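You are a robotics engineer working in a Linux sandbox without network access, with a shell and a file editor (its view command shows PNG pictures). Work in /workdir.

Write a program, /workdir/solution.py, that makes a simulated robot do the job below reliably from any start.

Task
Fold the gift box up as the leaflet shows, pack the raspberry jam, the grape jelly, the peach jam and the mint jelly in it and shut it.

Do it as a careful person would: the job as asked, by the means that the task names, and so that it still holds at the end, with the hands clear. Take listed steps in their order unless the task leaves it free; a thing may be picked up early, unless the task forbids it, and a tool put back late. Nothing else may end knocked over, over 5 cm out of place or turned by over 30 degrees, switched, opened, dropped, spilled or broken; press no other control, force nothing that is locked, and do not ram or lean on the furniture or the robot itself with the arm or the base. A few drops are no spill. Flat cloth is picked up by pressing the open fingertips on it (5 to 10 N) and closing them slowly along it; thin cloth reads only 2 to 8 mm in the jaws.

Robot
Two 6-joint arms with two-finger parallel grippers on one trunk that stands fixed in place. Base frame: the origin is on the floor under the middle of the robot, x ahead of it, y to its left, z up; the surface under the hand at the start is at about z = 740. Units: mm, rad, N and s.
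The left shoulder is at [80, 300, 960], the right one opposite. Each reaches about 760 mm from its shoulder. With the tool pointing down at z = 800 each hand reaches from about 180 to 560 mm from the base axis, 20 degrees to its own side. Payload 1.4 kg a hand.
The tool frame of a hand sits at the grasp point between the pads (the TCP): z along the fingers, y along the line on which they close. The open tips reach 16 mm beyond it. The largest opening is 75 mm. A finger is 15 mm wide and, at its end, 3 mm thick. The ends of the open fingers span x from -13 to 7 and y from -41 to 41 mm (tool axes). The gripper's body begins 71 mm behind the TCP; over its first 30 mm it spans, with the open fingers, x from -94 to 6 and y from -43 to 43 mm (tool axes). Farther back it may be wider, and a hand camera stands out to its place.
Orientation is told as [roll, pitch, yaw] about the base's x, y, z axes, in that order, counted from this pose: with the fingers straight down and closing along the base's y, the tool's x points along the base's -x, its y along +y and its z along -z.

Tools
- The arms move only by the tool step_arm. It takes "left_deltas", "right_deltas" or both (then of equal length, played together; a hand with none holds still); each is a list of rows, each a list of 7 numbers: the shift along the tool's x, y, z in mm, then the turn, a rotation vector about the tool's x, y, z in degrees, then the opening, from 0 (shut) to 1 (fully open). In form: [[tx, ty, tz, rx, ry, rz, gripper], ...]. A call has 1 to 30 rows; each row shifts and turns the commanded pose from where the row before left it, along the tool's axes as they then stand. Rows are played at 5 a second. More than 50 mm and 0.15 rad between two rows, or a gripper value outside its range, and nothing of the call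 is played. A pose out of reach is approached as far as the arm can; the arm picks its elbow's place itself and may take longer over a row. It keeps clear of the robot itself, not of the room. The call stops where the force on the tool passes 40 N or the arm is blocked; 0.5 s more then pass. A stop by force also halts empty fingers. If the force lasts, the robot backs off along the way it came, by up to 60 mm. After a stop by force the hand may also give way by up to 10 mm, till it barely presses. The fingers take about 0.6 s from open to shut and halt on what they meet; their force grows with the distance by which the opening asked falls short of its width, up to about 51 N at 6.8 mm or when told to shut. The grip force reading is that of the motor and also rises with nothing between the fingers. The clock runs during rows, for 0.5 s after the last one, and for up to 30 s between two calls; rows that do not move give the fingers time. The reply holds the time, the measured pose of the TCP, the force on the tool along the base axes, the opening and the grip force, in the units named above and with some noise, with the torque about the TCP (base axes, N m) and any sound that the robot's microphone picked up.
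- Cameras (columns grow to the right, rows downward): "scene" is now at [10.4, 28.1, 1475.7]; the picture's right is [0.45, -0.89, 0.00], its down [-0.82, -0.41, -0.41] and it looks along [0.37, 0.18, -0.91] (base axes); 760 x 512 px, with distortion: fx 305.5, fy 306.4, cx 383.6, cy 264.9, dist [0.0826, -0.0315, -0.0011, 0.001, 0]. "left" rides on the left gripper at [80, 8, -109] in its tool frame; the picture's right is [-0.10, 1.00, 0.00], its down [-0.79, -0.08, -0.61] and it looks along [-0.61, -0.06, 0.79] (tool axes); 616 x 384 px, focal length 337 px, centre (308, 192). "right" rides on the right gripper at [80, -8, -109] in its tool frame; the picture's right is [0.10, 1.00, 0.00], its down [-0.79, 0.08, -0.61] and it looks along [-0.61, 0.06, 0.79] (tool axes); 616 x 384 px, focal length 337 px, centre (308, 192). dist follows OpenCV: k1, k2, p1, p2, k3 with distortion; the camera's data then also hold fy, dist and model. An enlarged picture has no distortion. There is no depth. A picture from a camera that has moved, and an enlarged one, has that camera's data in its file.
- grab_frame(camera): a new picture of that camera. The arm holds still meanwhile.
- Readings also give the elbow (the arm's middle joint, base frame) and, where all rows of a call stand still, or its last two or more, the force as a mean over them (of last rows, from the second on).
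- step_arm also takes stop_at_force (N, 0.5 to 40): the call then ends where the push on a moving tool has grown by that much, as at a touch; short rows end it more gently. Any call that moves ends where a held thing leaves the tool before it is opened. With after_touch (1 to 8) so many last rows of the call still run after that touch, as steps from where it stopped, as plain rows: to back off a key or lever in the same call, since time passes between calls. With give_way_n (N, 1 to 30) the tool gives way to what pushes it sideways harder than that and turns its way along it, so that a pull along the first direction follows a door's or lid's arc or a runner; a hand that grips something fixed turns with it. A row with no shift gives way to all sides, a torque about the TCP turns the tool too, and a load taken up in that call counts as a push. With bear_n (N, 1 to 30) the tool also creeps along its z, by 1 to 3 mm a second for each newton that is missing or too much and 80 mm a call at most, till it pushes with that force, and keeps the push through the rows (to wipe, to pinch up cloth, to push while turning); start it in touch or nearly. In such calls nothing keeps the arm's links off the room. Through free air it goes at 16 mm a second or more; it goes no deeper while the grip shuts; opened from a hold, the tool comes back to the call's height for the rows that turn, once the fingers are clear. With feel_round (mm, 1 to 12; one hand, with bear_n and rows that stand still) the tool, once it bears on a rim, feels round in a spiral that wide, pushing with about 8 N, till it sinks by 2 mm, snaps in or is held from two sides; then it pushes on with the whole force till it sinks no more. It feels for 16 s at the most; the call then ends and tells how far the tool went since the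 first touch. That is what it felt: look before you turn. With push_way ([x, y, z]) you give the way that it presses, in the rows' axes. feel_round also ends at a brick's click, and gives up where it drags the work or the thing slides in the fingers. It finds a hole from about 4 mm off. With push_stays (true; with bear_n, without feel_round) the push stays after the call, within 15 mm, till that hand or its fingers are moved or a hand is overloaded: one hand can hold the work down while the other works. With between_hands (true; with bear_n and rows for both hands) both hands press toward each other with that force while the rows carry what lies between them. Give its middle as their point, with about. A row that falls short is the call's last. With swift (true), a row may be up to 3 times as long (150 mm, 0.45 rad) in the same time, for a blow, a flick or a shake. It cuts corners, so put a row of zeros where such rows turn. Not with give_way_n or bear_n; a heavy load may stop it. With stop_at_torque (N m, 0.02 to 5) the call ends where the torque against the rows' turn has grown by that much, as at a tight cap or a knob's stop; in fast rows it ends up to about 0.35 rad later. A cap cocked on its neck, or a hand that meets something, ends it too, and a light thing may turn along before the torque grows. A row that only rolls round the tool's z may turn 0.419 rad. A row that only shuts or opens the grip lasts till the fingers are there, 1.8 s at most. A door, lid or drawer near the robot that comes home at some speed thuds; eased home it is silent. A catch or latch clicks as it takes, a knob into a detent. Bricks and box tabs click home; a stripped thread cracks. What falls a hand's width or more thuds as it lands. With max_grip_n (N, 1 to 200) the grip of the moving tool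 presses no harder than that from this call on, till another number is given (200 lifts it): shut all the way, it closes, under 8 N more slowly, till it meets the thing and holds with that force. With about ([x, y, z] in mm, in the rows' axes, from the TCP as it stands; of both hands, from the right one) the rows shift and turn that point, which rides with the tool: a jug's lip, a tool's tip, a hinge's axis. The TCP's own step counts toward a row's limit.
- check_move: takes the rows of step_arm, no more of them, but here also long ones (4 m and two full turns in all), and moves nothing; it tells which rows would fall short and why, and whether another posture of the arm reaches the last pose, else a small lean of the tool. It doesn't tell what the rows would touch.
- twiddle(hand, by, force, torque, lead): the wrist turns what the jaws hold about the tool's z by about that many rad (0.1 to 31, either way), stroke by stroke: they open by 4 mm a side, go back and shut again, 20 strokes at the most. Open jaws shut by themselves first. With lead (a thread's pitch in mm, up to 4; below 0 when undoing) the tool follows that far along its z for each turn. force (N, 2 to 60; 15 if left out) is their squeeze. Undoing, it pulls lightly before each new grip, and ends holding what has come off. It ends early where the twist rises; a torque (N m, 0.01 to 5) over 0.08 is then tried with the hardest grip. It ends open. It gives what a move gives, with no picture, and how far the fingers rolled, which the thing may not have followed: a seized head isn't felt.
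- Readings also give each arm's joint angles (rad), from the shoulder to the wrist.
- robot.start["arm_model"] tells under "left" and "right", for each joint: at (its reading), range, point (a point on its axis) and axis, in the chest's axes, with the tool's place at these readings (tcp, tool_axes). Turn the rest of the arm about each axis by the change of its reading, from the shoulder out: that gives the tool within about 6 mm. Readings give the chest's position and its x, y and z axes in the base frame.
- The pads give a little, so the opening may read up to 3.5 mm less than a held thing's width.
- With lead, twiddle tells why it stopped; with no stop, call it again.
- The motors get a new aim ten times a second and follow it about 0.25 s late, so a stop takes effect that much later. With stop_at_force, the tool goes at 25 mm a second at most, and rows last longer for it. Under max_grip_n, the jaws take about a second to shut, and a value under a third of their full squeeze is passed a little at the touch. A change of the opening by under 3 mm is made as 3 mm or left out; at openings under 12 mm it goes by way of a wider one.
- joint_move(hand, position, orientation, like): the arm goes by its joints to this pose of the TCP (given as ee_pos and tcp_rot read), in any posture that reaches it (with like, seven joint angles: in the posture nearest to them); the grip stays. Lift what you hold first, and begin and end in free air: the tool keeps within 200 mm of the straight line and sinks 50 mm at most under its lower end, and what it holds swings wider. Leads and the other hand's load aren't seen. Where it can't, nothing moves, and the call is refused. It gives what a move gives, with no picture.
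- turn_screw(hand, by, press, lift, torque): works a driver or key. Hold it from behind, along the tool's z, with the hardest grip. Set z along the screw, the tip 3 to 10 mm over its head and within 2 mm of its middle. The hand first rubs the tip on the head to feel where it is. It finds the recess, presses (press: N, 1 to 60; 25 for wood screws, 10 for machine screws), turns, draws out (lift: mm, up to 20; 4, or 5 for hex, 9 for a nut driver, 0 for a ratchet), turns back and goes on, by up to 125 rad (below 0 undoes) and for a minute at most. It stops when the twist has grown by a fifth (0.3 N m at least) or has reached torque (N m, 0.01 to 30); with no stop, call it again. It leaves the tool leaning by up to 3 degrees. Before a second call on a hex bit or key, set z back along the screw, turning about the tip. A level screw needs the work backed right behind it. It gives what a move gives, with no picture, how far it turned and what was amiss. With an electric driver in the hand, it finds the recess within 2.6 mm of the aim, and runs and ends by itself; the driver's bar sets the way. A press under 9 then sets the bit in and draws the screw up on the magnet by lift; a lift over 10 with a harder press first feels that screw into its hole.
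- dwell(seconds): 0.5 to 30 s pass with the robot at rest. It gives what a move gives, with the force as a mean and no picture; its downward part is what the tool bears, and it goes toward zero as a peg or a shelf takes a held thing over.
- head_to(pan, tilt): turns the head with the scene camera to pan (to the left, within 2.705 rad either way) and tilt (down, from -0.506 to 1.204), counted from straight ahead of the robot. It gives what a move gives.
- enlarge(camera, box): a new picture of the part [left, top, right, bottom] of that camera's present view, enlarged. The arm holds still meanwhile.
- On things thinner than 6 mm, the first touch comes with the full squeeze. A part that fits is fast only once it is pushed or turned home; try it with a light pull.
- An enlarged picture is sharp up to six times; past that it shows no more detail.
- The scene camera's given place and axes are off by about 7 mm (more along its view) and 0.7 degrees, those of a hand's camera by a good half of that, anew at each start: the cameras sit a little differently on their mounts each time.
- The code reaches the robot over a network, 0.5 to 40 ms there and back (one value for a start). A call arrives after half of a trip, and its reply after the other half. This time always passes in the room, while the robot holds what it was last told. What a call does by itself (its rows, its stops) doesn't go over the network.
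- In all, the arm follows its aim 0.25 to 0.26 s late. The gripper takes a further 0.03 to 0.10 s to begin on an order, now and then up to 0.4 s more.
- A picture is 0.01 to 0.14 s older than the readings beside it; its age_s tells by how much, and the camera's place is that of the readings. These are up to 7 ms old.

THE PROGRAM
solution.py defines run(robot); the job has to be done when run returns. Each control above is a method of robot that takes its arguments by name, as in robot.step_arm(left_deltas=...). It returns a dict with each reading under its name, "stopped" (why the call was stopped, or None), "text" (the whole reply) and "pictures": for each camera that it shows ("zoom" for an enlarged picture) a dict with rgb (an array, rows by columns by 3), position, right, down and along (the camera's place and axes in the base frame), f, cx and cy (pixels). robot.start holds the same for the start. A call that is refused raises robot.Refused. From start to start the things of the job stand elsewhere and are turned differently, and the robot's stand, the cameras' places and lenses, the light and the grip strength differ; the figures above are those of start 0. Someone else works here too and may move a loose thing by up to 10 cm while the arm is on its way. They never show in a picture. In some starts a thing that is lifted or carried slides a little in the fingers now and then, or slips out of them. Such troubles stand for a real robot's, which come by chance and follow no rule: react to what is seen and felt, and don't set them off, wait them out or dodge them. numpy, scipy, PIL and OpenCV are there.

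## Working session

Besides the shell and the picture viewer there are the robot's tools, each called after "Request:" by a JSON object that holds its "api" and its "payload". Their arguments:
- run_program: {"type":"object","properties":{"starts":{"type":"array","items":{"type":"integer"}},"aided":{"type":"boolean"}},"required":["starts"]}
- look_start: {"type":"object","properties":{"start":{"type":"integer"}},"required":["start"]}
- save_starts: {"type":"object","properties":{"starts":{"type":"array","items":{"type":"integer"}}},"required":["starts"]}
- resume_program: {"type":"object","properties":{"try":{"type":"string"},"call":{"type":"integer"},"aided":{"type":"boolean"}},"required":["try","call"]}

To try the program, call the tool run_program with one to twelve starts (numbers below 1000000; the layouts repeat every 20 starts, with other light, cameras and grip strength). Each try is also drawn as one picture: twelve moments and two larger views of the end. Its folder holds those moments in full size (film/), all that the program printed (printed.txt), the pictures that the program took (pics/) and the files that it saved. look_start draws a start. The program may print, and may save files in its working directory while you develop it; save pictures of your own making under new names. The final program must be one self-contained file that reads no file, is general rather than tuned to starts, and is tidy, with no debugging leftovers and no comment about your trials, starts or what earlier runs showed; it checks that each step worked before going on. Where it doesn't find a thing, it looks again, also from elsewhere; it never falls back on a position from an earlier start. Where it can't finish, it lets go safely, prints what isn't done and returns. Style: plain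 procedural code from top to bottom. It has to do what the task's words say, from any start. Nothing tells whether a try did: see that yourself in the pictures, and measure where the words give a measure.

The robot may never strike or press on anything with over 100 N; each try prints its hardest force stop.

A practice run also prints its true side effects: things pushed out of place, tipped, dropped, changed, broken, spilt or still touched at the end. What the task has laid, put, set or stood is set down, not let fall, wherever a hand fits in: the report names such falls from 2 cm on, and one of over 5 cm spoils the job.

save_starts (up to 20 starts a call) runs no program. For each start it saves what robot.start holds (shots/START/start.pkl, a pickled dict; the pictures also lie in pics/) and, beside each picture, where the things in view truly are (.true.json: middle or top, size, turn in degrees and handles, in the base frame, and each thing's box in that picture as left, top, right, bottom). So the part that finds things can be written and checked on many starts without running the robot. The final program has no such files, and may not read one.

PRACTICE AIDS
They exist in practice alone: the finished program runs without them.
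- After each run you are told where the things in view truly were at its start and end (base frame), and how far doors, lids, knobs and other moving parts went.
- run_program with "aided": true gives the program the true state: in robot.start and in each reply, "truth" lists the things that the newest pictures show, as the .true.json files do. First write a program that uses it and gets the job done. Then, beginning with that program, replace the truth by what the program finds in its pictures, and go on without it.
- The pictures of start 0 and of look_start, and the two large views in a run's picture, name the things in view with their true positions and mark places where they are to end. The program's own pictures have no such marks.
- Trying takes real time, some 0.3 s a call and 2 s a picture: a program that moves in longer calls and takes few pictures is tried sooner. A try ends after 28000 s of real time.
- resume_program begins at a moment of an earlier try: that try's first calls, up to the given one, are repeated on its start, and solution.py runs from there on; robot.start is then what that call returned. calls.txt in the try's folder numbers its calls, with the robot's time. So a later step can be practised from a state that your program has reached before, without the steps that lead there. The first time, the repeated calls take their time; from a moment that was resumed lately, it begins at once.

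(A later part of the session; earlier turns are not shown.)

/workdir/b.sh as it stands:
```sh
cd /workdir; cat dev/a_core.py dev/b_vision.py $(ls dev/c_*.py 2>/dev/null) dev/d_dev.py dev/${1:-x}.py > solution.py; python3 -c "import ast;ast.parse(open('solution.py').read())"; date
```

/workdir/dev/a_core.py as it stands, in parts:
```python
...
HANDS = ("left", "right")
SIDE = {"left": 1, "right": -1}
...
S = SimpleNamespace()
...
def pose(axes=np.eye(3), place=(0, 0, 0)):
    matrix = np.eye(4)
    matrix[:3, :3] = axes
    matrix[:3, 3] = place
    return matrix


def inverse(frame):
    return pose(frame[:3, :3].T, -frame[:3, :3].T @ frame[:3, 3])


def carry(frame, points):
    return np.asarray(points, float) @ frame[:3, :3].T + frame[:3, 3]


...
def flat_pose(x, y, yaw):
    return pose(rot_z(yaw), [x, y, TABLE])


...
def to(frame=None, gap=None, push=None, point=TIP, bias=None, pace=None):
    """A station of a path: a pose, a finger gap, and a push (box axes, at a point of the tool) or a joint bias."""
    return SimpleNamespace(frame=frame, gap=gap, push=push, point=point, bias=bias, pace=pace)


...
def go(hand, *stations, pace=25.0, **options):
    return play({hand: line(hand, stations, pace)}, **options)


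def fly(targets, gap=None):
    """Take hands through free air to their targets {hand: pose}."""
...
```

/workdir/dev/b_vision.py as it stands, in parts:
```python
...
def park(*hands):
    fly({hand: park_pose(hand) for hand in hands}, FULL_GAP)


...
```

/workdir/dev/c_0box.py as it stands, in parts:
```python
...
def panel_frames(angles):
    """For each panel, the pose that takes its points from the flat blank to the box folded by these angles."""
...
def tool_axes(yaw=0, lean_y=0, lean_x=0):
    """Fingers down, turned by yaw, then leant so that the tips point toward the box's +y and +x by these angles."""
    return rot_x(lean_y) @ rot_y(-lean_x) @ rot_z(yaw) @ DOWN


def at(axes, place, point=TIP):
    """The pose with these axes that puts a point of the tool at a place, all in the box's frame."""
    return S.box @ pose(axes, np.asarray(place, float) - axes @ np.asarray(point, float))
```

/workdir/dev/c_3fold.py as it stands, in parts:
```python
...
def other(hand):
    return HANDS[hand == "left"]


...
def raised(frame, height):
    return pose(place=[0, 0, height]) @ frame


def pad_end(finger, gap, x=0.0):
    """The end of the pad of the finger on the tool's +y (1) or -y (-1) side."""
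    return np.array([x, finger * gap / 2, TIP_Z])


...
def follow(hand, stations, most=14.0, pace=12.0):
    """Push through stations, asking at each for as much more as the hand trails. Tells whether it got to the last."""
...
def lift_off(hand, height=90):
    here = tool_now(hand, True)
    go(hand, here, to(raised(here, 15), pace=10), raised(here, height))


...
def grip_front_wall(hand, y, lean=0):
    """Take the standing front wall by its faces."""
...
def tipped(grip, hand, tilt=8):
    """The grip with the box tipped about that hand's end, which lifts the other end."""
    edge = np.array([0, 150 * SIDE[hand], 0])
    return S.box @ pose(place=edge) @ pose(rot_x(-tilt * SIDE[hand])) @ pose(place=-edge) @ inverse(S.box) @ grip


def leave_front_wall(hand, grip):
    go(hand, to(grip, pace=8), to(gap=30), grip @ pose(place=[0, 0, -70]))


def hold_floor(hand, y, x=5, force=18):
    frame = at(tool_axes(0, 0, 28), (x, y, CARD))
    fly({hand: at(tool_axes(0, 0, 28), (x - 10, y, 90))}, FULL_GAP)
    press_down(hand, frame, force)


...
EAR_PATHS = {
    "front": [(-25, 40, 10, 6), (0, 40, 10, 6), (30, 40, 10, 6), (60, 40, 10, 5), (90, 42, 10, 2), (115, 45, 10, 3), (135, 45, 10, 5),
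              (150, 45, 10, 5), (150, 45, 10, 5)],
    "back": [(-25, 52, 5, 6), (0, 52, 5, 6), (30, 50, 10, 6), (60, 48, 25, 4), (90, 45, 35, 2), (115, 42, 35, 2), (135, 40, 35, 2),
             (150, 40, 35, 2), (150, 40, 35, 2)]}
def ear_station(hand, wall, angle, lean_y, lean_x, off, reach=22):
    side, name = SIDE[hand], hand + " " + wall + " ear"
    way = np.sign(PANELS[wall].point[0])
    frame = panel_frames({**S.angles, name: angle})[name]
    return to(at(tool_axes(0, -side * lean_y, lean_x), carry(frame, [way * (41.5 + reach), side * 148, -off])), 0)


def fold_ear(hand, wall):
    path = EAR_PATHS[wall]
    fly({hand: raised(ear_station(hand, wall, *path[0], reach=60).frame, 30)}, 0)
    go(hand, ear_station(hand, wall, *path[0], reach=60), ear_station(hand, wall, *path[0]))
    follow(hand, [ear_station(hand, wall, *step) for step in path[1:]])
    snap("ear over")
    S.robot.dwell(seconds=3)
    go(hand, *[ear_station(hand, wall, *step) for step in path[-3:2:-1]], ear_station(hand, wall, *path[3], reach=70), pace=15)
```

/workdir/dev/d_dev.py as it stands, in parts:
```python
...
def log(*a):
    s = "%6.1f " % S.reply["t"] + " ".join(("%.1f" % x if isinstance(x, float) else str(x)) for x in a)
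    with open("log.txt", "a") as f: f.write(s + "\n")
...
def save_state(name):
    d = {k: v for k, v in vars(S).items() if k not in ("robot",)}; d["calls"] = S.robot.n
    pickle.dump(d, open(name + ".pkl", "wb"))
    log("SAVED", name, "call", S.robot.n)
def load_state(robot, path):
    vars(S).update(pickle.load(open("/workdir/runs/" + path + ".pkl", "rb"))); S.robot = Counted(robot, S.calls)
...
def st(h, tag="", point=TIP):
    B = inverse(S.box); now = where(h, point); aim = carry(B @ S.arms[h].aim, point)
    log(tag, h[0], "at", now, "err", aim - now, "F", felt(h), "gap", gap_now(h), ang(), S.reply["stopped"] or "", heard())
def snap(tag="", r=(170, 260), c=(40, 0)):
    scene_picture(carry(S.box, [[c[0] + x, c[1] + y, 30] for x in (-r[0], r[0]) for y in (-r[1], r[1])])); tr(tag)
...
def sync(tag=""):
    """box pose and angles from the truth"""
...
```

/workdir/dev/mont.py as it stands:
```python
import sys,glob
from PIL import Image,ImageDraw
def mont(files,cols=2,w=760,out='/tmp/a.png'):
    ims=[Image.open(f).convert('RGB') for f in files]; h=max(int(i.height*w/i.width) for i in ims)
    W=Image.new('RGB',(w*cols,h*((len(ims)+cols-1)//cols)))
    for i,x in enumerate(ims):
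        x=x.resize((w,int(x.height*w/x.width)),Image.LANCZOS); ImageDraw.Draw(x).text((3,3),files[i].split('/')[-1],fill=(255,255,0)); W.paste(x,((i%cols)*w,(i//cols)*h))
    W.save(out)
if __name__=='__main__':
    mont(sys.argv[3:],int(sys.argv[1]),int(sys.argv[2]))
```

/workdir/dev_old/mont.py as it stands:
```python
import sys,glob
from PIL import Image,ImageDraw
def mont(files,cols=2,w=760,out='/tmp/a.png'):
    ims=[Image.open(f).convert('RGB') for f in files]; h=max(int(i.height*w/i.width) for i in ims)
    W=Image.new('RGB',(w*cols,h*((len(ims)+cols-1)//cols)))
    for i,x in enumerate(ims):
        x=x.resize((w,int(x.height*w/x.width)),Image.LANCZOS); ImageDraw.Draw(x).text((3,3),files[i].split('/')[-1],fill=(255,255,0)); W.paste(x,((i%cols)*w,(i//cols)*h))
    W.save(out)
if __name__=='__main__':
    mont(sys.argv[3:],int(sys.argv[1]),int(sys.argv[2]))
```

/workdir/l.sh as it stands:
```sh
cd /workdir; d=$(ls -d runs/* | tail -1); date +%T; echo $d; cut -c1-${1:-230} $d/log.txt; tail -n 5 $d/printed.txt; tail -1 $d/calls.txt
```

```bash
cd /workdir; sh l.sh
```

```text
15:08:08
runs/031_start2
  75.9 grip l at [-43.4  51.4  16.4] err [-0.2 -1.4 -1.1] F [-0.3  0.   2. ] gap 2.2 front=81  
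  79.2 under r at [210.8 -85.7   3.4] err [-0.8  3.7  0.6] F [ 1.9 -3.7  2.6] gap 0.0 front=80 LO=4 LT=2  
  87.5 hold l at [ 6.9 -9.3  4.4] err [-1.9 -0.7 -1.4] F [-1.8  0.9 27.2] gap 74.6 back=6 front=81 lid=3  
  88.7  f r at [205.5 -83.7  26.6] err [-1.8  1.7  5.8] F [-1.  -0.7  0.9] gap 0.0 back=11 front=81 lid=6  
  89.6  f r at [194.1 -80.2  58. ] err [1.7 0.2 2. ] F [-1.1 -1.9 -1.4] gap 0.0 back=20 front=81 lid=9  
  90.7  f r at [180.  -77.7  91.6] err [-1.3  3.7  1.7] F [ 2.7 -3.3 -5.4] gap 0.0 back=34 front=81 lid=9  
  91.8  f r at [152.4 -71.4 126.1] err [-2.1 -0.6 -0.4] F [ 1.1 -2.8 -3. ] gap 0.0 back=50 front=81 lid=9  
  93.0  f r at [122.5 -70.6 146.5] err [-0.5 -1.4 -1. ] F [ 2.5 -1.  -2.3] gap 0.0 back=63 front=81 lid=8  
  93.9  f r at [102.2 -72.4 156.2] err [-1.   0.4 -0.8] F [ 1.7 -0.7 -0.8] gap 0.0 back=71 front=81 lid=8  
  93.9 up TRUTH ([341.0, -1.0, 741.0], -88.0, 0) back=71 front=81 lid=8
  97.6 rest TRUTH ([341.0, 0.0, 742.0], -88.0, 0) back=34 front=81 lid=2
  97.6 SAVED s2 call 66
 102.2 hold l at [  9.8 236.4   3.4] err [ 0.2 -2.4 -0.4] F [ 0.5  1.6 28.7] gap 39.4 lid=2  
 103.5  f r at [163.4 -71.3 114.3] err [-2.7 -0.7  1.4] F [-0.4 -1.   1.1] gap 0.0 LO=4 lid=2  
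 104.7  f r at [128.2 -70.8 142.4] err [-1.2  0.8  0.3] F [ 3.1  0.1 -1.7] gap 0.0 LO=2 lid=4  
 105.8  f r at [ 90.2 -70.6 159.4] err [ 0.2  0.6 -0.2] F [ 1.2 -0.2 -1.6] gap 0.0 LO=2 LT=2 lid=6  
 107.1  f r at [ 47.5 -60.  167.4] err [-2.5  0.  -0.9] F [ 4.  -1.3 -1.3] gap 0.0 LO=4 LT=3 lid=6  
 108.2  f r at [  2.1 -49.9 162.2] err [ 0.1 -0.1 -0.4] F [ 2.6 -1.7 -0.7] gap 0.0 LI=2 LO=3 LT=4 lid=6  
 109.4  f r at [-37.9 -43.5 147.2] err [-0.1 -1.5 -1.1] F [ 2.4 -0.3  0.1] gap 0.0 front=81 LBE=-2 lid=6 tuck=2  
 110.5  f r at [-65.  -43.2 128.1] err [-1.3 -1.8 -1.6] F [1.7 0.2 0.4] gap 0.0 front=81 LBE=-2 lid=6 tuck=2  
 111.4  f r at [-83.8 -43.3 108.5] err [-2.5 -1.7 -2.7] F [2.2 0.2 1.7] gap 0.0 front=81 LBE=-2 lid=10 tuck=2  
 112.2  f r at [-84.9 -44.  107.7] err [-1.5 -1.  -1.9] F [0.4 0.1 1.8] gap 0.0 front=81 LBE=-2 lid=10 tuck=2  
 112.2 over TRUTH ([340.0, 0.0, 741.0], -88.0, 0) front=81 LBE=-2 lid=10 tuck=2
 126.2 back TRUTH ([340.0, 0.0, 741.0], -88.0, 0) 
 126.2 SAVED s3 call 84
 136.8  f r at [ -68.8 -140.9   49. ] err [ 16.3  -7.1 -27. ] F [-1.5  0.8 -0.1] gap 0.0 back=78 front=81  right hand out of reach, approached as far as the arm can: row 3 (row 3: the arm would meet the robot's body; short by 9.0 
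 137.6  f r at [ -67.4 -140.8   49.3] err [ 29.7  -7.2 -24.9] F [-0.  -0.1  1.4] gap 0.0 back=78 front=81  right hand out of reach, approached as far as the arm can: row 1 (row 1: the arm would meet the robot's body; short by 10.0
 138.3  f r at [ -68.1 -140.9   49.1] err [ 43.7   1.3 -22.5] F [-0.8 -0.1  0.5] gap 0.0 back=78 front=81  right hand out of reach, approached as far as the arm can: row 1 (row 1: the arm would meet the robot's body; short by 12.0
 139.0  f r at [ -67.8 -140.8   49.3] err [ 50.4  17.3 -21.5] F [-0.4  0.8  0.4] gap 0.0 back=78 front=81  right hand out of reach, approached as far as the arm can: row 1 (row 1: the arm would meet the robot's body; short by 11.0
 139.8  f r at [ -67.9 -140.8   49.2] err [ 49.7  28.6 -21.6] F [-0.4  0.6  0.3] gap 0.0 back=78 front=81  right hand out of reach, approached as far as the arm can: row 1 (row 1: the arm would meet the robot's body; short by 12.0
 140.5  f r at [ -67.1 -140.9   49.3] err [ 46.1  36.1 -22.1] F [0.4 0.1 0.4] gap 0.0 back=78 front=81  right hand out of reach, approached as far as the arm can: row 1 (row 1: the arm would meet the robot's body; short by 11.0 mm
 141.2  f r at [ -68.2 -140.9   49.1] err [ 42.5  41.9 -22.7] F [-1.   0.   0.3] gap 0.0 back=78 front=81  right hand out of reach, approached as far as the arm can: row 1 (row 1: the arm would meet the robot's body; short by 11.0
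 141.2 MISS right 2 0.0 [ 0.2  0.5  2.5 -0.3  0.9  0.4] [ 0. -0.  0. -0. -0. -0.]
 141.2 MISS right 3 0.0 [ 0.2  0.5  2.5 -0.3  0.9  0.4] [ 0.  -0.1  0.   0.   0.  -0. ]
 141.2 MISS right 4 0.0 [ 0.2  0.5  2.5 -0.3  0.9  0.4] [-0.  -0.1 -0.   0.   0.   0. ]
 141.2 MISS right 5 0.0 [ 0.2  0.5  2.5 -0.3  0.9  0.4] [ 0.  -0.2  0.  -0.   0.   0. ]
 142.0  f r at [ -67.4 -141.    49.1] err [ 41.7  42.  -22.7] F [-0.  -0.6  0.4] gap 0.0 back=78 front=81  right hand out of reach, approached as far as the arm can: row 1 (row 1: the arm would meet the robot's body; short by 13.0
 142.0 ear over TRUTH ([340.0, 0.0, 741.0], -88.0, 0) back=78 front=81
 142.0 MISS right 0 0.0 [ 0.2  0.5  2.5 -0.3  0.9  0.4] [ 0.  -0.1  0.   0.   0.   0. ]
 142.0 MISS right 1 0.0 [ 0.2  0.5  2.5 -0.3  0.9  0.4] [-0.  -0.1  0.   0.  -0.  -0. ]
 142.0 MISS right 2 0.0 [ 0.2  0.5  2.5 -0.3  0.9  0.4] [ 0. -0. -0. -0. -0.  0.]
 149.0 front TRUTH ([340.0, 0.0, 741.0], -88.0, 0) back=78 front=81
 153.8  f r at [  50.4 -149.9   17.6] err [4.4 1.9 3. ] F [ 0.3 -0.7 -1.3] gap 0.0 back=48 front=81 RBE=-2  right hand out of reach, approached as far as the arm can: row 1 (row 1: the arm would meet the robot's body; short by 13.
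 154.7  f r at [  40.9 -149.1   24.5] err [-0.5  1.1  0.3] F [ 1.1 -0.2 -1.2] gap 0.0 back=49 front=81 RBE=-2  
 155.8  f r at [  27.6 -139.    29.8] err [-0.7  0.2 -1.2] F [ 1.4 -0.  -1.6] gap 0.0 back=49 front=81 RBE=-2  
 156.8  f r at [  21.6 -123.6   31.4] err [-0.9  0.1 -1. ] F [-0.9 -0.7  2.3] gap 0.0 back=49 front=81 RBE=-2  
 157.7  f r at [  20.4 -111.2   29.9] err [ 1.4 -0.1  0.1] F [-0.  -0.5 -1.3] gap 0.0 back=49 front=81 RBE=-2  
 158.4  f r at [  26.2 -103.1   28.3] err [-0.   0.4  0.5] F [ 0.3 -0.4 -0.5] gap 0.0 back=49 front=81 RBE=-2  
 159.2  f r at [ 32.4 -96.7  28.5] err [-1.2 -0.8 -1.2] F [-0.  -0.7  1.6] gap 0.0 back=49 front=81 RBE=-2  
 159.9  f r at [ 31.2 -98.   26.4] err [-0.   0.5  1. ] F [-0.3  0.1  0.4] gap 0.0 back=49 front=81 RBE=-2  
 159.9 ear over TRUTH ([340.0, 0.0, 741.0], -88.0, 0) back=49 front=81 RBE=-2
 165.8 back TRUTH ([340.0, 0.0, 741.0], -88.0, 0) back=49 front=81 RBE=-2
 170.7 ears TRUTH ([341.0, 0.0, 742.0], -88.0, 0) 
 170.7 SAVED s4 call 121
121 170.8 s enlarge
```

View /workdir/runs/031_start2/film.png

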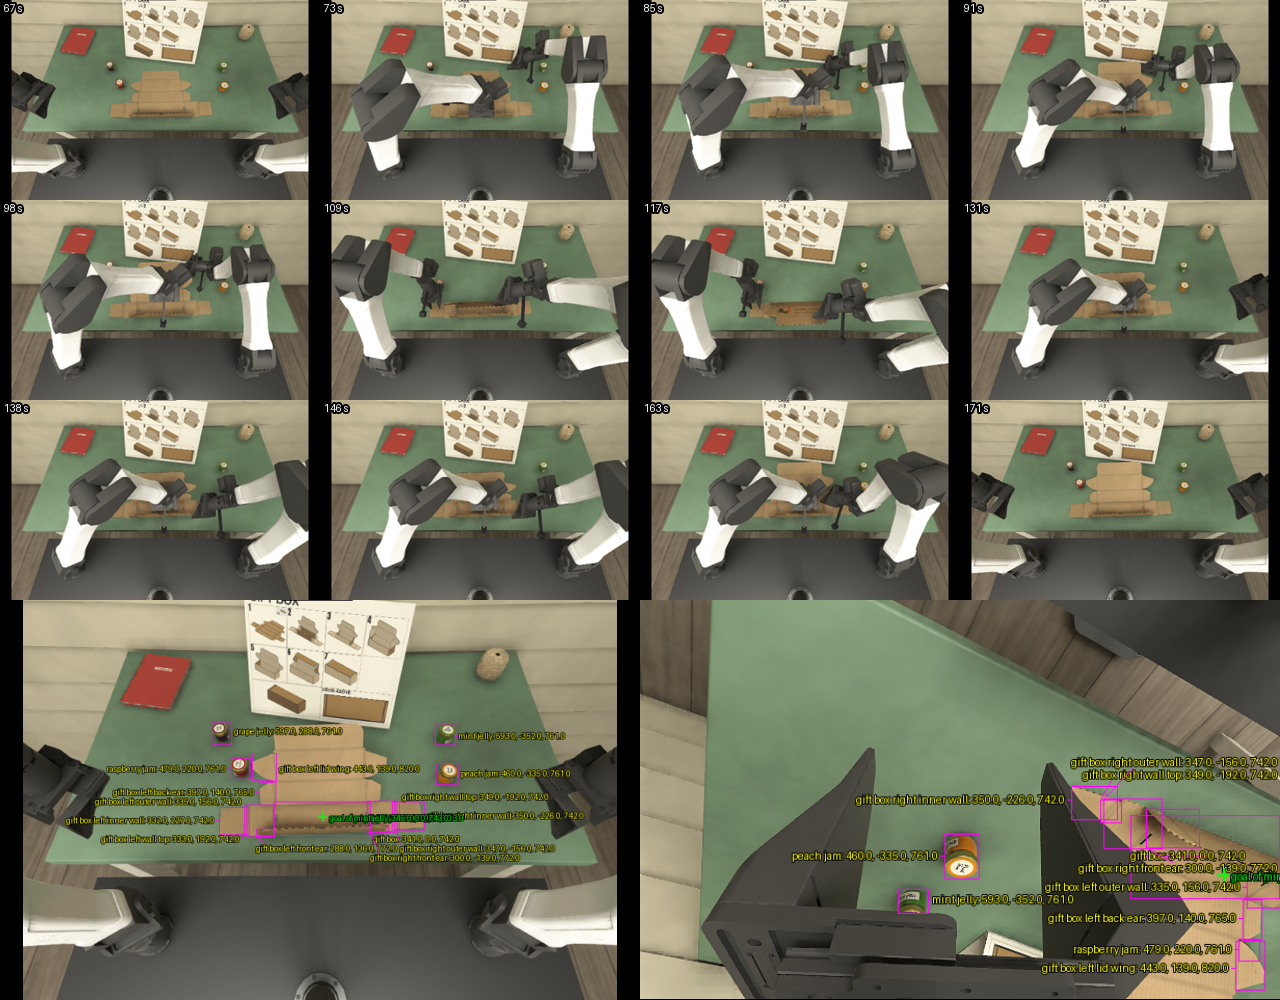

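```bash
cd /workdir; ls runs/031_start2 runs/031_start2/pics runs/031_start2/film; tail -n 60 runs/031_start2/calls.txt | cut -c1-200
```

```text
runs/031_start2:
calls.txt
film
film.png
log.txt
pics
printed.txt
s2.pkl
s3.pkl
s4.pkl
solution.py

runs/031_start2/film:
00_67s.png
01_73s.png
02_85s.png
03_91s.png
04_98s.png
05_109s.png
06_117s.png
07_131s.png
08_138s.png
09_146s.png
10_163s.png
11_171s.png

runs/031_start2/pics:
060_zoom.json
060_zoom.png
080_zoom.json
080_zoom.png
084_zoom.json
084_zoom.png
099_zoom.json
099_zoom.png
106_zoom.json
106_zoom.png
123_zoom.json
123_zoom.png
128_zoom.json
128_zoom.png
141_zoom.json
141_zoom.png
145_zoom.json
145_zoom.png
148_zoom.json
148_zoom.png
62 93.9 s step_arm
63 93.9 s enlarge
64 95.7 s step_arm
65 97.6 s step_arm
66 97.6 s enlarge
67 99.3 s step_arm
68 101.3 s step_arm
69 102.2 s step_arm
70 103.5 s step_arm
71 104.7 s step_arm
72 105.8 s step_arm
73 107.1 s step_arm
74 108.2 s step_arm
75 109.4 s step_arm
76 110.5 s step_arm
77 111.4 s step_arm
78 112.2 s step_arm
79 112.2 s enlarge
80 116.7 s dwell
81 121.7 s step_arm
82 123.6 s step_arm
83 126.2 s step_arm
84 126.2 s enlarge
85 129.1 s step_arm
86 131.1 s step_arm
87 132.0 s step_arm
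88 134.2 s step_arm
89 135.0 s step_arm
90 136.1 s step_arm
91 136.8 s step_arm
92 137.6 s step_arm
93 138.3 s step_arm
94 139.0 s step_arm
95 139.8 s step_arm
96 140.5 s step_arm
97 141.2 s step_arm
98 142.0 s step_arm
99 142.0 s enlarge
100 145.5 s dwell
101 146.3 s step_arm
102 149.0 s step_arm
103 149.1 s enlarge
104 150.2 s step_arm
105 151.5 s step_arm
106 152.9 s step_arm
107 153.8 s step_arm
108 154.7 s step_arm
109 155.8 s step_arm
110 156.8 s step_arm
111 157.7 s step_arm
112 158.4 s step_arm
113 159.2 s step_arm
114 159.9 s step_arm
115 159.9 s enlarge
116 163.4 s dwell
117 165.8 s step_arm
118 165.8 s enlarge
119 167.7 s step_arm
120 170.7 s step_arm
121 170.8 s enlarge
```

```bash
cd /workdir; python3 - <<'PYEOF'
s = open('dev/c_3fold.py').read()
i = s.index('def fold_ear')
s = s[:i] + '''def backed(frame, distance):
    return frame @ pose(place=[0, 0, -distance])


def fold_ear(hand, wall):
    path = EAR_PATHS[wall]
    first = ear_station(hand, wall, *path[0]).frame
    fly({hand: backed(first, 100)}, 0)
    go(hand, first)
    follow(hand, [ear_station(hand, wall, *step) for step in path[1:]])
    snap("ear over")
    S.robot.dwell(seconds=3)
    go(hand, *[ear_station(hand, wall, *step) for step in path[-3:2:-1]], pace=15)
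    go(hand, backed(ear_station(hand, wall, *path[3]).frame, 130))


def slide_box(hand, goal):
    grip = grip_front_wall(hand, 30 * SIDE[hand])
    grip = goal @ inverse(S.box) @ grip
    go(hand, to(grip, pace=15))
    S.box = goal
    leave_front_wall(hand, grip)
'''
open('dev/c_3fold.py','w').write(s)
PYEOF
cat > dev/x.py <<'EOF'
def run(robot):
    load_state(robot, "031_start2/s3"); S.angles["back"] = 78
    slide_box("left", flat_pose(395, 0, 0)); sync("slid"); save_state("s4")
    hold_floor("left", 0)
    for wall in ("front", "back"): fold_ear("right", wall); snap(wall, (100, 100), (0, -120))
    lift_off("left"); park(*HANDS); sync("ears"); save_state("s5")
EOF
sh b.sh; python3 -c "
import pickle;s=pickle.load(open('shots/2/start.pkl','rb'));print(s['arm_model']['right']['range'])"
```

```text
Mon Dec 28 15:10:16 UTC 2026
[[-2.58309, 3.01942], [-1.53589, 2.05949], [0.0, 0.0], [0.03491, 3.05433], [-1.53589, 1.53589], [0.03491, 3.10669], [-2.05949, 2.05949]]
```

Request:
{"api": "resume_program", "payload": {"try": "031_start2", "call": 84, "aided": true}}

```text
start 2: the program ran to its end; ended at 182 s after 43 calls; force stops 0; side effects: none; picture: runs/032_start2/film.png
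truly, at the start (base frame, mm): gift box middle [384.0, -2.0, 741.0], turned -88.0 degrees; raspberry jam middle [479.0, 220.0, 761.0], turned -178.0 degrees; gift box inside top [388.0, -2.0, 743.0], turned -88.0 degrees; grape jelly middle [597.0, 288.0, 761.0], turned 22.0 degrees; peach jam middle [460.0, -335.0, 761.0], turned -1.0 degrees; mint jelly middle [593.0, -352.0, 761.0], turned -43.0 degrees; gift box left outer wall middle [379.0, 154.0, 741.0], turned to -0.0 degrees (shut 90.0, open 0.0); gift box left wall top middle [378.0, 190.0, 741.0], turned to -0.0 degrees (shut 90.0, open 0.0); gift box left front ear middle [308.0, 133.0, 741.0], turned to -0.0 degrees (shut 90.0, open 0.0); gift box left inner wall middle [377.0, 224.0, 741.0], turned to -0.0 degrees (shut 90.0, open 0.0); gift box left back ear middle [452.0, 138.0, 741.0], turned to 0.0 degrees (shut 90.0, open 0.0); gift box right front ear middle [316.0, -142.0, 741.0], turned to -0.0 degrees (shut 90.0, open 0.0); gift box left lid wing middle [525.0, 137.0, 741.0], turned to 0.0 degrees (shut 90.0, open 0.0); gift box front wall middle [310.0, -4.0, 741.0], turned to -0.0 degrees (shut 90.0, open 0.0); gift box right outer wall middle [388.0, -158.0, 741.0], turned to -0.0 degrees (shut 90.0, open 0.0); gift box right wall top middle [389.0, -194.0, 741.0], turned to -0.0 degrees (shut 90.0, open 0.0)
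truly, at the end (base frame, mm): gift box middle [394.0, -1.0, 741.0], turned -90.0 degrees; raspberry jam middle [479.0, 220.0, 761.0], turned -178.0 degrees; gift box inside top [398.0, -1.0, 743.0], turned -90.0 degrees; grape jelly middle [597.0, 288.0, 761.0], turned 22.0 degrees; peach jam middle [460.0, -335.0, 761.0], turned -1.0 degrees; mint jelly middle [593.0, -352.0, 761.0], turned -43.0 degrees; gift box left inner wall middle [394.0, 225.0, 742.0], turned to 0.3 degrees (shut 90.0, open 0.0); gift box right inner wall middle [395.0, -228.0, 742.0], turned to 0.5 degrees (shut 90.0, open 0.0); gift box left wall top middle [394.0, 190.0, 742.0], turned to -0.3 degrees (shut 90.0, open 0.0); gift box right wall top middle [395.0, -193.0, 742.0], turned to 0.6 degrees (shut 90.0, open 0.0); gift box left front ear middle [342.0, 136.0, 770.0], turned to -1.0 degrees (shut 90.0, open 0.0); gift box right front ear middle [360.0, -124.0, 776.0], turned to 81.3 degrees (shut 90.0, open 0.0); gift box left outer wall middle [394.0, 155.0, 742.0], turned to 0.1 degrees (shut 90.0, open 0.0); gift box right outer wall middle [395.0, -157.0, 742.0], turned to 0.0 degrees (shut 90.0, open 0.0); gift box left lid wing middle [481.0, 134.0, 834.0], turned to 1.2 degrees (shut 90.0, open 0.0); gift box right lid wing middle [481.0, -136.0, 834.0], turned to 0.8 degrees (shut 90.0, open 0.0)
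truly, parts that move: gift box left outer wall turns from 90 (shut) to 0 (open) degrees: -0 at the start, -0 to 3.6 on the way, 0.1 at the end; gift box left wall top turns from 90 (shut) to 0 (open) degrees: -0 at the start, -0.3 to 3.5 on the way, -0.3 at the end; gift box left front ear turns from 90 (shut) to 0 (open) degrees: -0 at the start, -1.1 to -0 on the way, -1 at the end; gift box left inner wall turns from 90 (shut) to 0 (open) degrees: -0 at the start, -0 to 2.2 on the way, 0.3 at the end; gift box left back ear turns from 90 (shut) to 0 (open) degrees: 0 at the start, -3.6 to 1.4 on the way, -1.2 at the end; gift box right front ear turns from 90 (shut) to 0 (open) degrees: -0 at the start, -1.1 to 142 on the way, 81.3 at the end; gift box left lid wing turns from 90 (shut) to 0 (open) degrees: 0 at the start, 0 to 1.3 on the way, 1.2 at the end; gift box front wall turns from 90 (shut) to 0 (open) degrees: -0 at the start, -0 to 81.6 on the way, 70.9 at the end
```

```bash
cd /workdir; sh l.sh
```

```text
15:13:54
runs/032_start2
 135.6 slid TRUTH ([394.0, -2.0, 741.0], -90.0, 0) back=76 front=80
 135.6 SAVED s4 call 89
 146.8  f r at [ -56.2 -146.4   19.8] err [ 3.5 -1.6  2. ] F [-1.6 -0.7 -0.9] gap 0.0 back=76 front=80 RFE=11  
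 147.8  f r at [ -40.3 -147.7   25.1] err [ 2.3 -0.3 -0.6] F [ 0.1 -1.6 -0.6] gap 0.0 back=76 front=81 RFE=25  
 148.7  f r at [ -27.7 -139.8   27. ] err [ 3.   0.2 -0.1] F [-2.1 -1.  -1. ] gap 0.0 back=76 front=82 RFE=50  
 149.6  f r at [ -14.9 -124.3   29.2] err [-3.   0.8 -1. ] F [-0.9 -1.4  0.1] gap 0.0 back=76 front=82 RFE=80  
 150.3  f r at [ -14.4 -113.8   28. ] err [-4.1  1.5 -0. ] F [ 0.8 -1.2  1.1] gap 0.0 back=76 front=80 RFE=102  
 151.1  f r at [ -19.5 -104.9   27.3] err [-1.9  0.1  0.1] F [ 0.8 -0.9  1.4] gap 0.0 back=76 front=75 RFE=123  
 151.8  f r at [-24.1 -97.4  28. ] err [-2.  -1.6 -1.3] F [ 2.2 -0.2 -1.5] gap 0.0 back=76 front=71 RFE=142  
 152.5  f r at [-24.9 -98.1  26.8] err [-1.1 -0.9 -0.2] F [ 1.2 -0.9  1. ] gap 0.0 back=76 front=71 RFE=142  
 152.5 ear over TRUTH ([394.0, -1.0, 741.0], -90.0, 0) back=76 front=71 RFE=142
 159.3 front TRUTH ([394.0, -1.0, 741.0], -90.0, 0) back=76 front=71 RFE=81
 162.9  f r at [  56. -148.   18.] err [-1.7 -0.   2.9] F [ 2.2  1.  -1.1] gap 0.0 back=76 front=71 RBE=6 RFE=81  
 163.8  f r at [  44.9 -150.7   23.2] err [-5.2  2.7  1.4] F [ 3.1 -0.7 -1.4] gap 0.0 back=77 front=71 RBE=20 RFE=81  
 164.9  f r at [  26.9 -141.8   25.9] err [-0.7  3.   2.3] F [ 2.3 -1.7 -1.7] gap 0.0 back=77 front=71 RBE=52 RFE=81  
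 165.9  f r at [  17.4 -124.    26.9] err [2.5 0.5 2.9] F [ 1.7 -0.7 -1.8] gap 0.0 back=77 front=71 RBE=85 RFE=81  
 166.8  f r at [  19.  -110.7   28.4] err [ 2.  -0.7  1.2] F [ 0.2 -0.8 -0.5] gap 0.0 back=74 front=71 RBE=106 RFE=81  
 167.5  f r at [  22.1 -103.1   27.7] err [3.4 0.4 0.7] F [-1.5 -0.6 -0.8] gap 0.0 back=70 front=71 RBE=121 RFE=81  
 168.3  f r at [ 30.9 -95.9  27.5] err [-0.4 -1.6 -0.4] F [ 0.4 -0.4 -0.6] gap 0.0 back=64 front=71 RBE=139 RFE=81  
 169.1  f r at [ 31.  -97.2  27.4] err [-0.5 -0.3 -0.3] F [-0.4 -0.6  1.2] gap 0.0 back=64 front=71 RBE=138 RFE=81  
 169.1 ear over TRUTH ([394.0, -1.0, 741.0], -90.0, 0) back=64 front=71 RBE=138 RFE=81
 175.9 back TRUTH ([394.0, -1.0, 741.0], -90.0, 0) back=64 front=71 RBE=79 RFE=81
 181.6 ears TRUTH ([394.0, -1.0, 741.0], -90.0, 0) RFE=81
 181.6 SAVED s5 call 127
127 181.6 s enlarge
```

```bash
cd /workdir; cat >> dev/c_3fold.py <<'EOF'


def on_roll(hand, outer, roll, reach, x):
    """A point of the inner wall's outer face, so far from its crease, with the side folded by these angles."""
    angles = {hand + " outer": outer, hand + " top": roll / 2, hand + " inner": roll / 2}
    return carry(panel_frames(angles)[hand + " inner"], [x, SIDE[hand] * (195.1 + reach), 0])


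ROLL_PATH = [(15, 0, 52, 10, 0), (35, 0, 60, 10, 0), (55, 0, 62, 15, 0), (75, 0, 58, 20, 0), (90, 5, 52, 30, 0),
             (92, 35, 45, 35, 0), (92, 65, 38, 35, 0), (92, 90, 28, 35, 60), (92, 105, 24, 35, 55), (92, 120, 20, 35, 50), (92, 135, 14, 35, 42),
             (92, 150, 8, 35, 32), (91, 165, 4, 35, 22), (90, 178, 0, 35, 12)]


def roll_station(hand, outer, roll, lean_y, lean_x, gap):
    side = SIDE[hand]
    point = pad_end(-side, gap)
    return to(at(tool_axes(0, -side * lean_y, lean_x), on_roll(hand, outer, roll, 45, 12 * min(roll / 35, 1)), point), gap, point=point)


def roll_side(hand):
    side, holder = SIDE[hand], other(hand)
    axes = tool_axes(0, -side * 52, 10)
    fly({hand: at(axes, (0, side * 285, 60))}, 0)
    grip = grip_front_wall(holder, -side * 40, 15); st(holder, "grip")
    go(holder, to(tipped(grip, holder, 4), pace=6))
    go(hand, at(axes, (0, side * 280, 5)), to(at(axes, (0, side * 240, 4)), pace=10)); snap("under", (60, 90), (0, side * 180)); st(hand, "under")
    go(holder, to(grip, pace=6), to(grip, push=[0, 0, -8], point=(0, 0, 0))); st(holder, "hold")
    for k, step in enumerate(ROLL_PATH):
        follow(hand, [roll_station(hand, *step)])
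        if k in (4, 7, 11, 13): snap("roll", (60, 70), (0, side * 120))
    save_state("s6")
    go(hand, to(gap=0), max_grip_n=200); st(hand, "pinch"); snap("roll", (60, 70), (0, side * 120))
    go(hand, to(gap=40), raised(S.arms[hand].aim, 90)); st(hand, "off")
    leave_front_wall(holder, grip)
EOF
cat > dev/x.py <<'EOF'
def run(robot):
    load_state(robot, "032_start2/s5"); S.angles.update(back=64, front=71)
    roll_side("right"); park(*HANDS); sync("rolled"); snap("roll", (60, 70), (0, -120)); save_state("s7")
EOF
sh b.sh
```

```text
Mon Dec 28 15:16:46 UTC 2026
```

Request:
{"api": "resume_program", "payload": {"try": "032_start2", "call": 127, "aided": true}}

```text
start 2: the program ran to its end; ended at 220 s after 34 calls; force stops 1, the hardest at 42 N; side effects: none; picture: runs/033_start2/film.png
truly, at the start (base frame, mm): gift box middle [384.0, -2.0, 741.0], turned -88.0 degrees; raspberry jam middle [479.0, 220.0, 761.0], turned -178.0 degrees; gift box inside top [388.0, -2.0, 743.0], turned -88.0 degrees; grape jelly middle [597.0, 288.0, 761.0], turned 22.0 degrees; peach jam middle [460.0, -335.0, 761.0], turned -1.0 degrees; mint jelly middle [593.0, -352.0, 761.0], turned -43.0 degrees; gift box left outer wall middle [379.0, 154.0, 741.0], turned to -0.0 degrees (shut 90.0, open 0.0); gift box left wall top middle [378.0, 190.0, 741.0], turned to -0.0 degrees (shut 90.0, open 0.0); gift box left front ear middle [308.0, 133.0, 741.0], turned to -0.0 degrees (shut 90.0, open 0.0); gift box left inner wall middle [377.0, 224.0, 741.0], turned to -0.0 degrees (shut 90.0, open 0.0); gift box left back ear middle [452.0, 138.0, 741.0], turned to 0.0 degrees (shut 90.0, open 0.0); gift box right front ear middle [316.0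, -142.0, 741.0], turned to -0.0 degrees (shut 90.0, open 0.0); gift box left lid wing middle [525.0, 137.0, 741.0], turned to 0.0 degrees (shut 90.0, open 0.0); gift box front wall middle [310.0, -4.0, 741.0], turned to -0.0 degrees (shut 90.0, open 0.0); gift box right outer wall middle [388.0, -158.0, 741.0], turned to -0.0 degrees (shut 90.0, open 0.0); gift box right wall top middle [389.0, -194.0, 741.0], turned to -0.0 degrees (shut 90.0, open 0.0)
truly, at the end (base frame, mm): gift box middle [405.0, -10.0, 741.0], turned -89.0 degrees; raspberry jam middle [479.0, 220.0, 761.0], turned -178.0 degrees; gift box inside top [409.0, -10.0, 743.0], turned -89.0 degrees; grape jelly middle [597.0, 288.0, 761.0], turned 22.0 degrees; peach jam middle [477.0, -297.0, 761.0], turned -10.0 degrees; mint jelly middle [593.0, -352.0, 761.0], turned -43.0 degrees; gift box left inner wall middle [402.0, 216.0, 742.0], turned to 0.3 degrees (shut 90.0, open 0.0); gift box right wall top middle [407.0, -175.0, 793.0], turned to 72.6 degrees (shut 90.0, open 0.0); gift box right inner wall middle [406.0, -151.0, 818.0], turned to 14.4 degrees (shut 90.0, open 0.0); gift box left wall top middle [402.0, 181.0, 742.0], turned to 0.1 degrees (shut 90.0, open 0.0); gift box left front ear middle [350.0, 127.0, 770.0], turned to -1.0 degrees (shut 90.0, open 0.0); gift box right front ear middle [370.0, -133.0, 777.0], turned to 81.3 degrees (shut 90.0, open 0.0); gift box right outer wall middle [406.0, -155.0, 766.0], turned to 48.2 degrees (shut 90.0, open 0.0); gift box left outer wall middle [402.0, 146.0, 742.0], turned to 0.0 degrees (shut 90.0, open 0.0); gift box right lid wing middle [493.0, -144.0, 835.0], turned to 0.8 degrees (shut 90.0, open 0.0); gift box right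 back ear middle [446.0, -133.0, 777.0], turned to 78.8 degrees (shut 90.0, open 0.0)
truly, parts that move: gift box left outer wall turns from 90 (shut) to 0 (open) degrees: -0 at the start, -0 to 3.2 on the way, 0 at the end; gift box left wall top turns from 90 (shut) to 0 (open) degrees: -0 at the start, -0.3 to 0.1 on the way, 0.1 at the end; gift box left front ear turns from 90 (shut) to 0 (open) degrees: -0 at the start, -1 to -0 on the way, -1 at the end; gift box left inner wall turns from 90 (shut) to 0 (open) degrees: -0 at the start, -0 to 0.3 on the way, 0.3 at the end; gift box left back ear turns from 90 (shut) to 0 (open) degrees: 0 at the start, -1.2 to 0 on the way, -1.2 at the end; gift box right front ear turns from 90 (shut) to 0 (open) degrees: -0 at the start, -1.1 to 142 on the way, 81.3 at the end; gift box left lid wing turns from 90 (shut) to 0 (open) degrees: 0 at the start, 0 to 1.3 on the way, 1.2 at the end; gift box front wall turns from 90 (shut) to 0 (open) degrees: -0 at the start, -0 to 81.6 on the way, 68.3 at the end
```

```bash
cd /workdir; sh l.sh
```

```text
15:20:01
runs/033_start2
 189.3 grip l at [-46.5  37.9  15.6] err [ 0.3 -2.1 -0.3] F [-0.4  0.2 -0.2] gap 2.2 back=64 front=70 RFE=81  
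 192.4 under TRUTH ([394.0, 0.0, 750.0], -90.0, 3) back=64 front=70 LO=3 RBE=79 RFE=81
 192.4 under r at [  -0.7 -242.1    2.1] err [0.7 2.1 1.9] F [-0.5 -1.3  1.6] gap 0.0 back=64 front=70 LO=3 RBE=79 RFE=81  
 193.6 hold l at [-45.3  36.7  16.2] err [-1.  -0.9 -0.9] F [-2.2  2.2 15. ] gap 2.2 back=64 front=70 RBE=79 RFE=81 RI=3 RO=6 RT=3  
 194.7  f r at [  -0.8 -236.3   29.8] err [ 0.8 -0.2  0.5] F [ 0.8 -1.2 -0.8] gap 0.0 back=64 front=71 RBE=79 RFE=81 RI=6 RO=13 RT=7  
 196.1  f r at [  -0.9 -220.8   64.6] err [0.9 0.9 2.7] F [-1.9 -0.2  0. ] gap 0.0 back=64 front=71 RBE=79 RFE=81 RI=8 RO=26 RT=9  
 197.5  f r at [  -0.3 -192.7   96.5] err [ 0.3  1.2 -0.2] F [ 1.2 -1.5 -1.5] gap 0.0 back=64 front=71 RBE=79 RFE=81 RI=8 RO=47 RT=8  
 198.9  f r at [   1.  -153.7  115.5] err [-1.  -1.3 -1.6] F [ 2.  -1.3 -0.6] gap 0.0 back=64 front=71 RBE=79 RFE=81 RI=7 RO=68 RT=8  
 200.2  f r at [   1.6 -120.6  118.5] err [ 0.1  0.  -0.2] F [ 0.4 -0.1 -1. ] gap 0.0 back=64 front=71 RBE=87 RFE=87 RI=7 RO=85 RT=8  
 200.2 roll TRUTH ([395.0, 0.0, 741.0], -90.0, 0) back=64 front=71 RBE=87 RFE=87 RI=7 RO=85 RT=8
 201.3  f r at [  9.2 -90.9 109.2] err [ 2.8 -2.   0.5] F [-1.9 -1.7  0.6] gap 0.0 back=64 front=71 RBE=103 RFE=107 RI=13 RO=96 RT=15  
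 202.5  f r at [ 14.2 -75.   95.8] err [-2.2 -1.3 -4.8] F [-1.3 -1.6  3.3] gap 0.0 back=64 front=71 RBE=104 RFE=108 RI=14 RO=96 RT=39  
 203.8  f r at [ 18.1 -52.2  92.5] err [ -6.1 -18.8 -21.5] F [-5.9  1.6 14. ] gap 59.4 back=64 front=70 RBE=88 RFE=88 RI=23 RO=88 RT=112  
 203.8 roll TRUTH ([395.0, 0.0, 741.0], -90.0, 0) back=64 front=70 RBE=88 RFE=88 RI=23 RO=88 RT=112
 204.7  f r at [ 21.7 -50.3  80. ] err [ -9.7 -21.7 -21.4] F [-9.5  2.8 25.2] gap 55.0 back=64 front=70 RBE=89 RFE=89 RI=16 RO=89 RT=124  
 205.8  f r at [ 20.6 -54.6  67.9] err [ -8.6 -21.5 -20.8] F [-15.8   4.5  35.8] gap 49.7 back=64 front=70 RBE=89 RFE=89 RI=19 RO=90 RT=124  
 206.8  f r at [ 26.5 -51.7  67.3] err [-1.3 -1.3 -1.5] F [0.  1.8 1.7] gap 45.5 back=64 front=70 RBE=87 RFE=88 RI=28 RO=86 RT=107 stopped in row 2 (right hand): the force on the tool passed its limit at 42 N (the readings are fro
 208.1  f r at [ 27.4 -64.6  47.4] err [-15.4 -27.3 -18.4] F [-5.5  7.3 19. ] gap 32.8 back=64 front=70 RBE=89 RFE=89 RI=24 RO=90 RT=124  
 208.1 roll TRUTH ([395.0, -4.0, 742.0], -91.0, 0) back=64 front=70 RBE=89 RFE=89 RI=24 RO=90 RT=124
 209.1  f r at [ 30.5 -84.6  39.2] err [-18.5 -18.4 -15.3] F [-4.3 12.6 21.9] gap 20.2 back=64 front=70 RBE=89 RFE=89 RI=30 RO=90 RT=124  
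 210.0  f r at [ 26.2 -98.5  28.8] err [-14.2 -15.   -7.1] F [-0.5 10.8 15. ] gap 10.8 back=64 front=70 RBE=89 RFE=89 RI=30 RO=90 RT=124  
 210.0 roll TRUTH ([394.0, -20.0, 742.0], -93.0, 1) back=64 front=70 RBE=89 RFE=89 RI=30 RO=90 RT=124
 210.0 SAVED s6 call 152
 211.2 pinch r at [  23.7 -109.3   25.3] err [-11.7 -10.2  -3.6] F [2.5 4.5 3.2] gap 0.0 back=64 front=70 RBE=89 RFE=89 RI=31 RO=90 RT=123  
 211.2 roll TRUTH ([393.0, -20.0, 742.0], -92.0, 1) back=64 front=70 RBE=89 RFE=89 RI=31 RO=90 RT=123
 213.2 off r at [   4.  -129.4  102.4] err [8.  9.9 9.3] F [ 0.6  1.1 -1.2] gap 40.0 back=64 front=71 RBE=79 RFE=81 RI=14 RO=49 RT=73  
 219.6 rolled TRUTH ([405.0, -10.0, 741.0], -89.0, 0) RBE=79 RFE=81 RI=14 RO=48 RT=73
 219.6 roll TRUTH ([405.0, -10.0, 741.0], -89.0, 0) RBE=79 RFE=81 RI=14 RO=48 RT=73
 219.6 SAVED s7 call 161
161 219.6 s enlarge
```

```bash
cd /workdir; ls runs/033_start2/pics runs/033_start2/film; python3 dev/mont.py 3 520 runs/033_start2/pics/*zoom.png
```

```text
runs/033_start2/film:
00_126s.png
01_133s.png
02_141s.png
03_149s.png
04_158s.png
05_166s.png
06_176s.png
07_187s.png
08_198s.png
09_208s.png
10_220s.png
11_220s.png

runs/033_start2/pics:
158_zoom.json
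158_zoom.png
165_zoom.json
165_zoom.png
173_zoom.json
173_zoom.png
177_zoom.json
177_zoom.png
183_zoom.json
183_zoom.png
186_zoom.json
186_zoom.png
188_zoom.json
188_zoom.png
195_zoom.json
195_zoom.png
196_zoom.json
196_zoom.png
```

View /tmp/a.png

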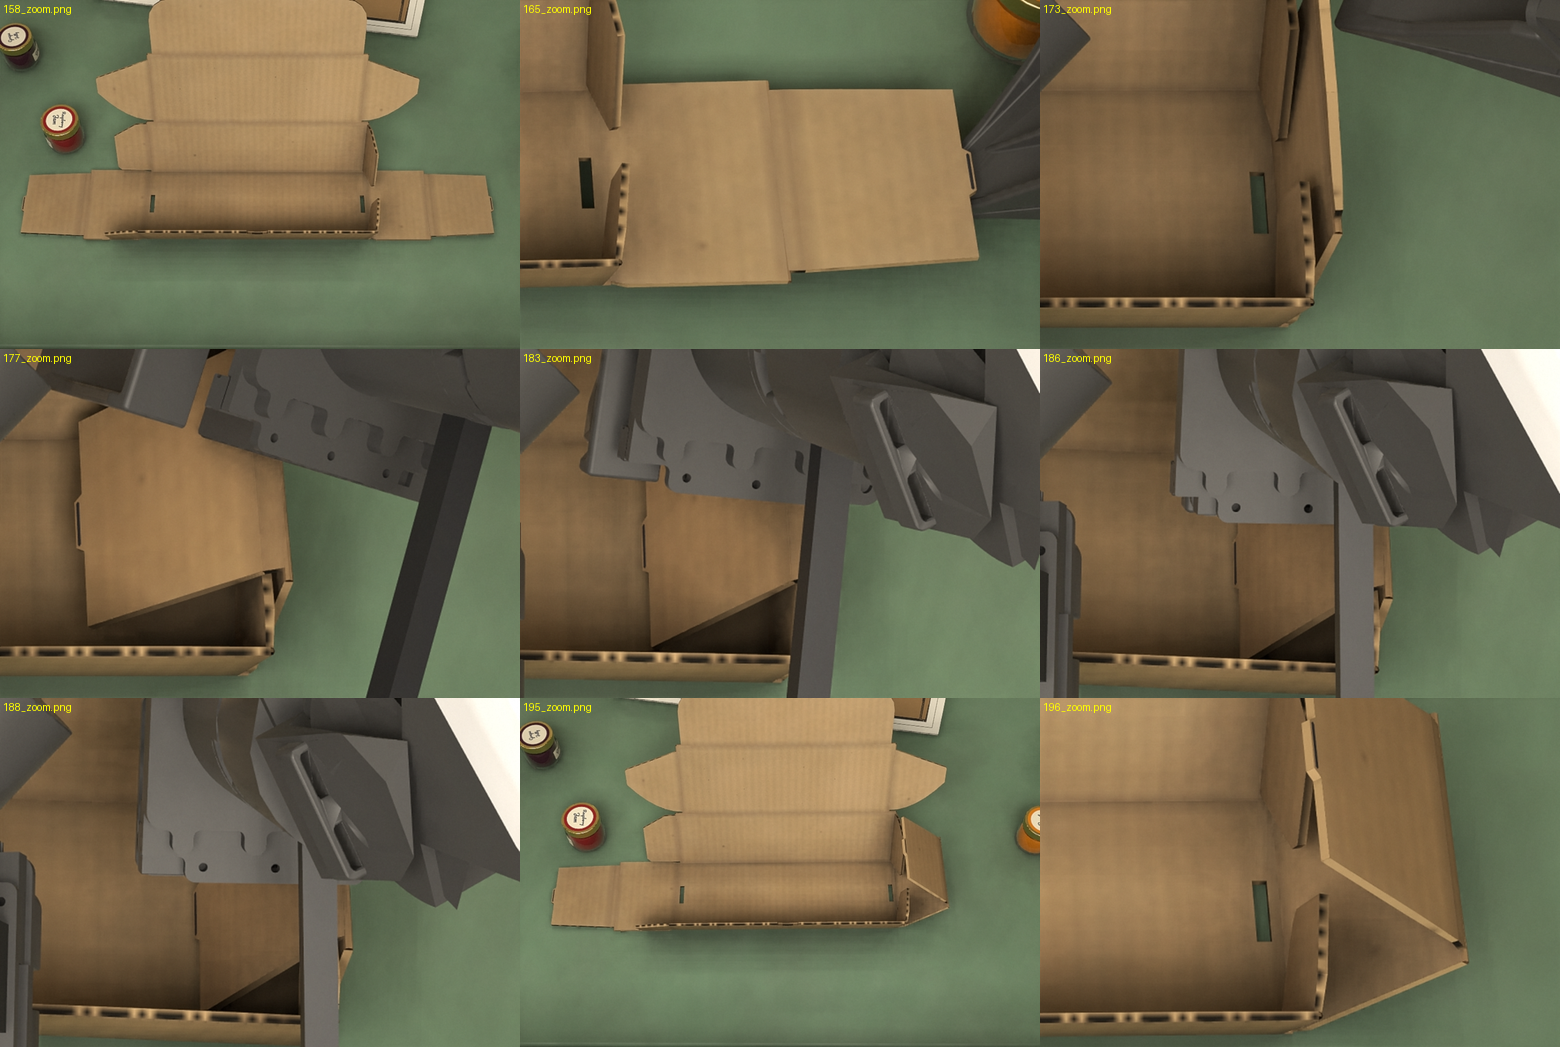

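```bash
cd /workdir; python3 - <<'PYEOF'
s = open('dev/c_3fold.py').read()
i = s.index('def on_roll')
s = s[:i] + '''# The inner fingertip's way over a side wall: x, y, z, lean toward the middle, lean toward the lid, gap.
ROLL_PATH = [(0, 236, 30, 52, 10, 0), (0, 220, 67, 60, 10, 0), (0, 192, 96, 62, 15, 0), (0, 155, 115, 58, 20, 0), (0, 122, 119, 50, 30, 66),
             (10, 92, 111, 38, 35, 68), (12, 74, 92, 28, 35, 68), (12, 68, 70, 18, 35, 64), (12, 70, 55, 15, 35, 59),
             (12, 75, 41, 12, 35, 53), (12, 84, 27, 8, 35, 43), (12, 93, 18, 3, 35, 33)]


def roll_station(hand, x, y, z, lean_y, lean_x, gap):
    side = SIDE[hand]
    point = pad_end(-side, gap)
    return to(at(tool_axes(0, -side * lean_y, lean_x), (x, side * y, z), point), gap, point=point)


def roll_side(hand):
    side, holder = SIDE[hand], other(hand)
    axes = tool_axes(0, -side * 52, 10)
    fly({hand: at(axes, (0, side * 285, 60))}, 0)
    grip = grip_front_wall(holder, -side * 40, 15); st(holder, "grip")
    go(holder, to(tipped(grip, holder, 4), pace=6))
    go(hand, at(axes, (0, side * 280, 5)), to(at(axes, (0, side * 240, 4)), pace=10)); snap("under", (60, 90), (0, side * 180)); st(hand, "under")
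    go(holder, to(grip, pace=6), to(grip, push=[0, 0, -6], point=(0, 0, 0))); st(holder, "hold")
    for k, step in enumerate(ROLL_PATH):
        follow(hand, [roll_station(hand, *step)])
        if k in (7, 11): snap("roll", (60, 70), (0, side * 120))
    S.grip = grip; save_state("s6")
    for gap in (26, 20, 14, 9):
        go(hand, roll_station(hand, 12, 125 - gap, 17, 0, 35, gap), max_grip_n=200); st(hand, "pinch", pad_end(-side, gap)); log(S.reply[hand + "_grip_force"])
    go(hand, to(gap=0), max_grip_n=200); st(hand, "pinch"); snap("roll", (60, 70), (0, side * 120))
    go(hand, to(gap=30), backed(S.arms[hand].aim, 90)); st(hand, "off")
    leave_front_wall(holder, grip)
'''
open('dev/c_3fold.py','w').write(s)
PYEOF
sh b.sh
```

```text
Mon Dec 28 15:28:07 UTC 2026
```

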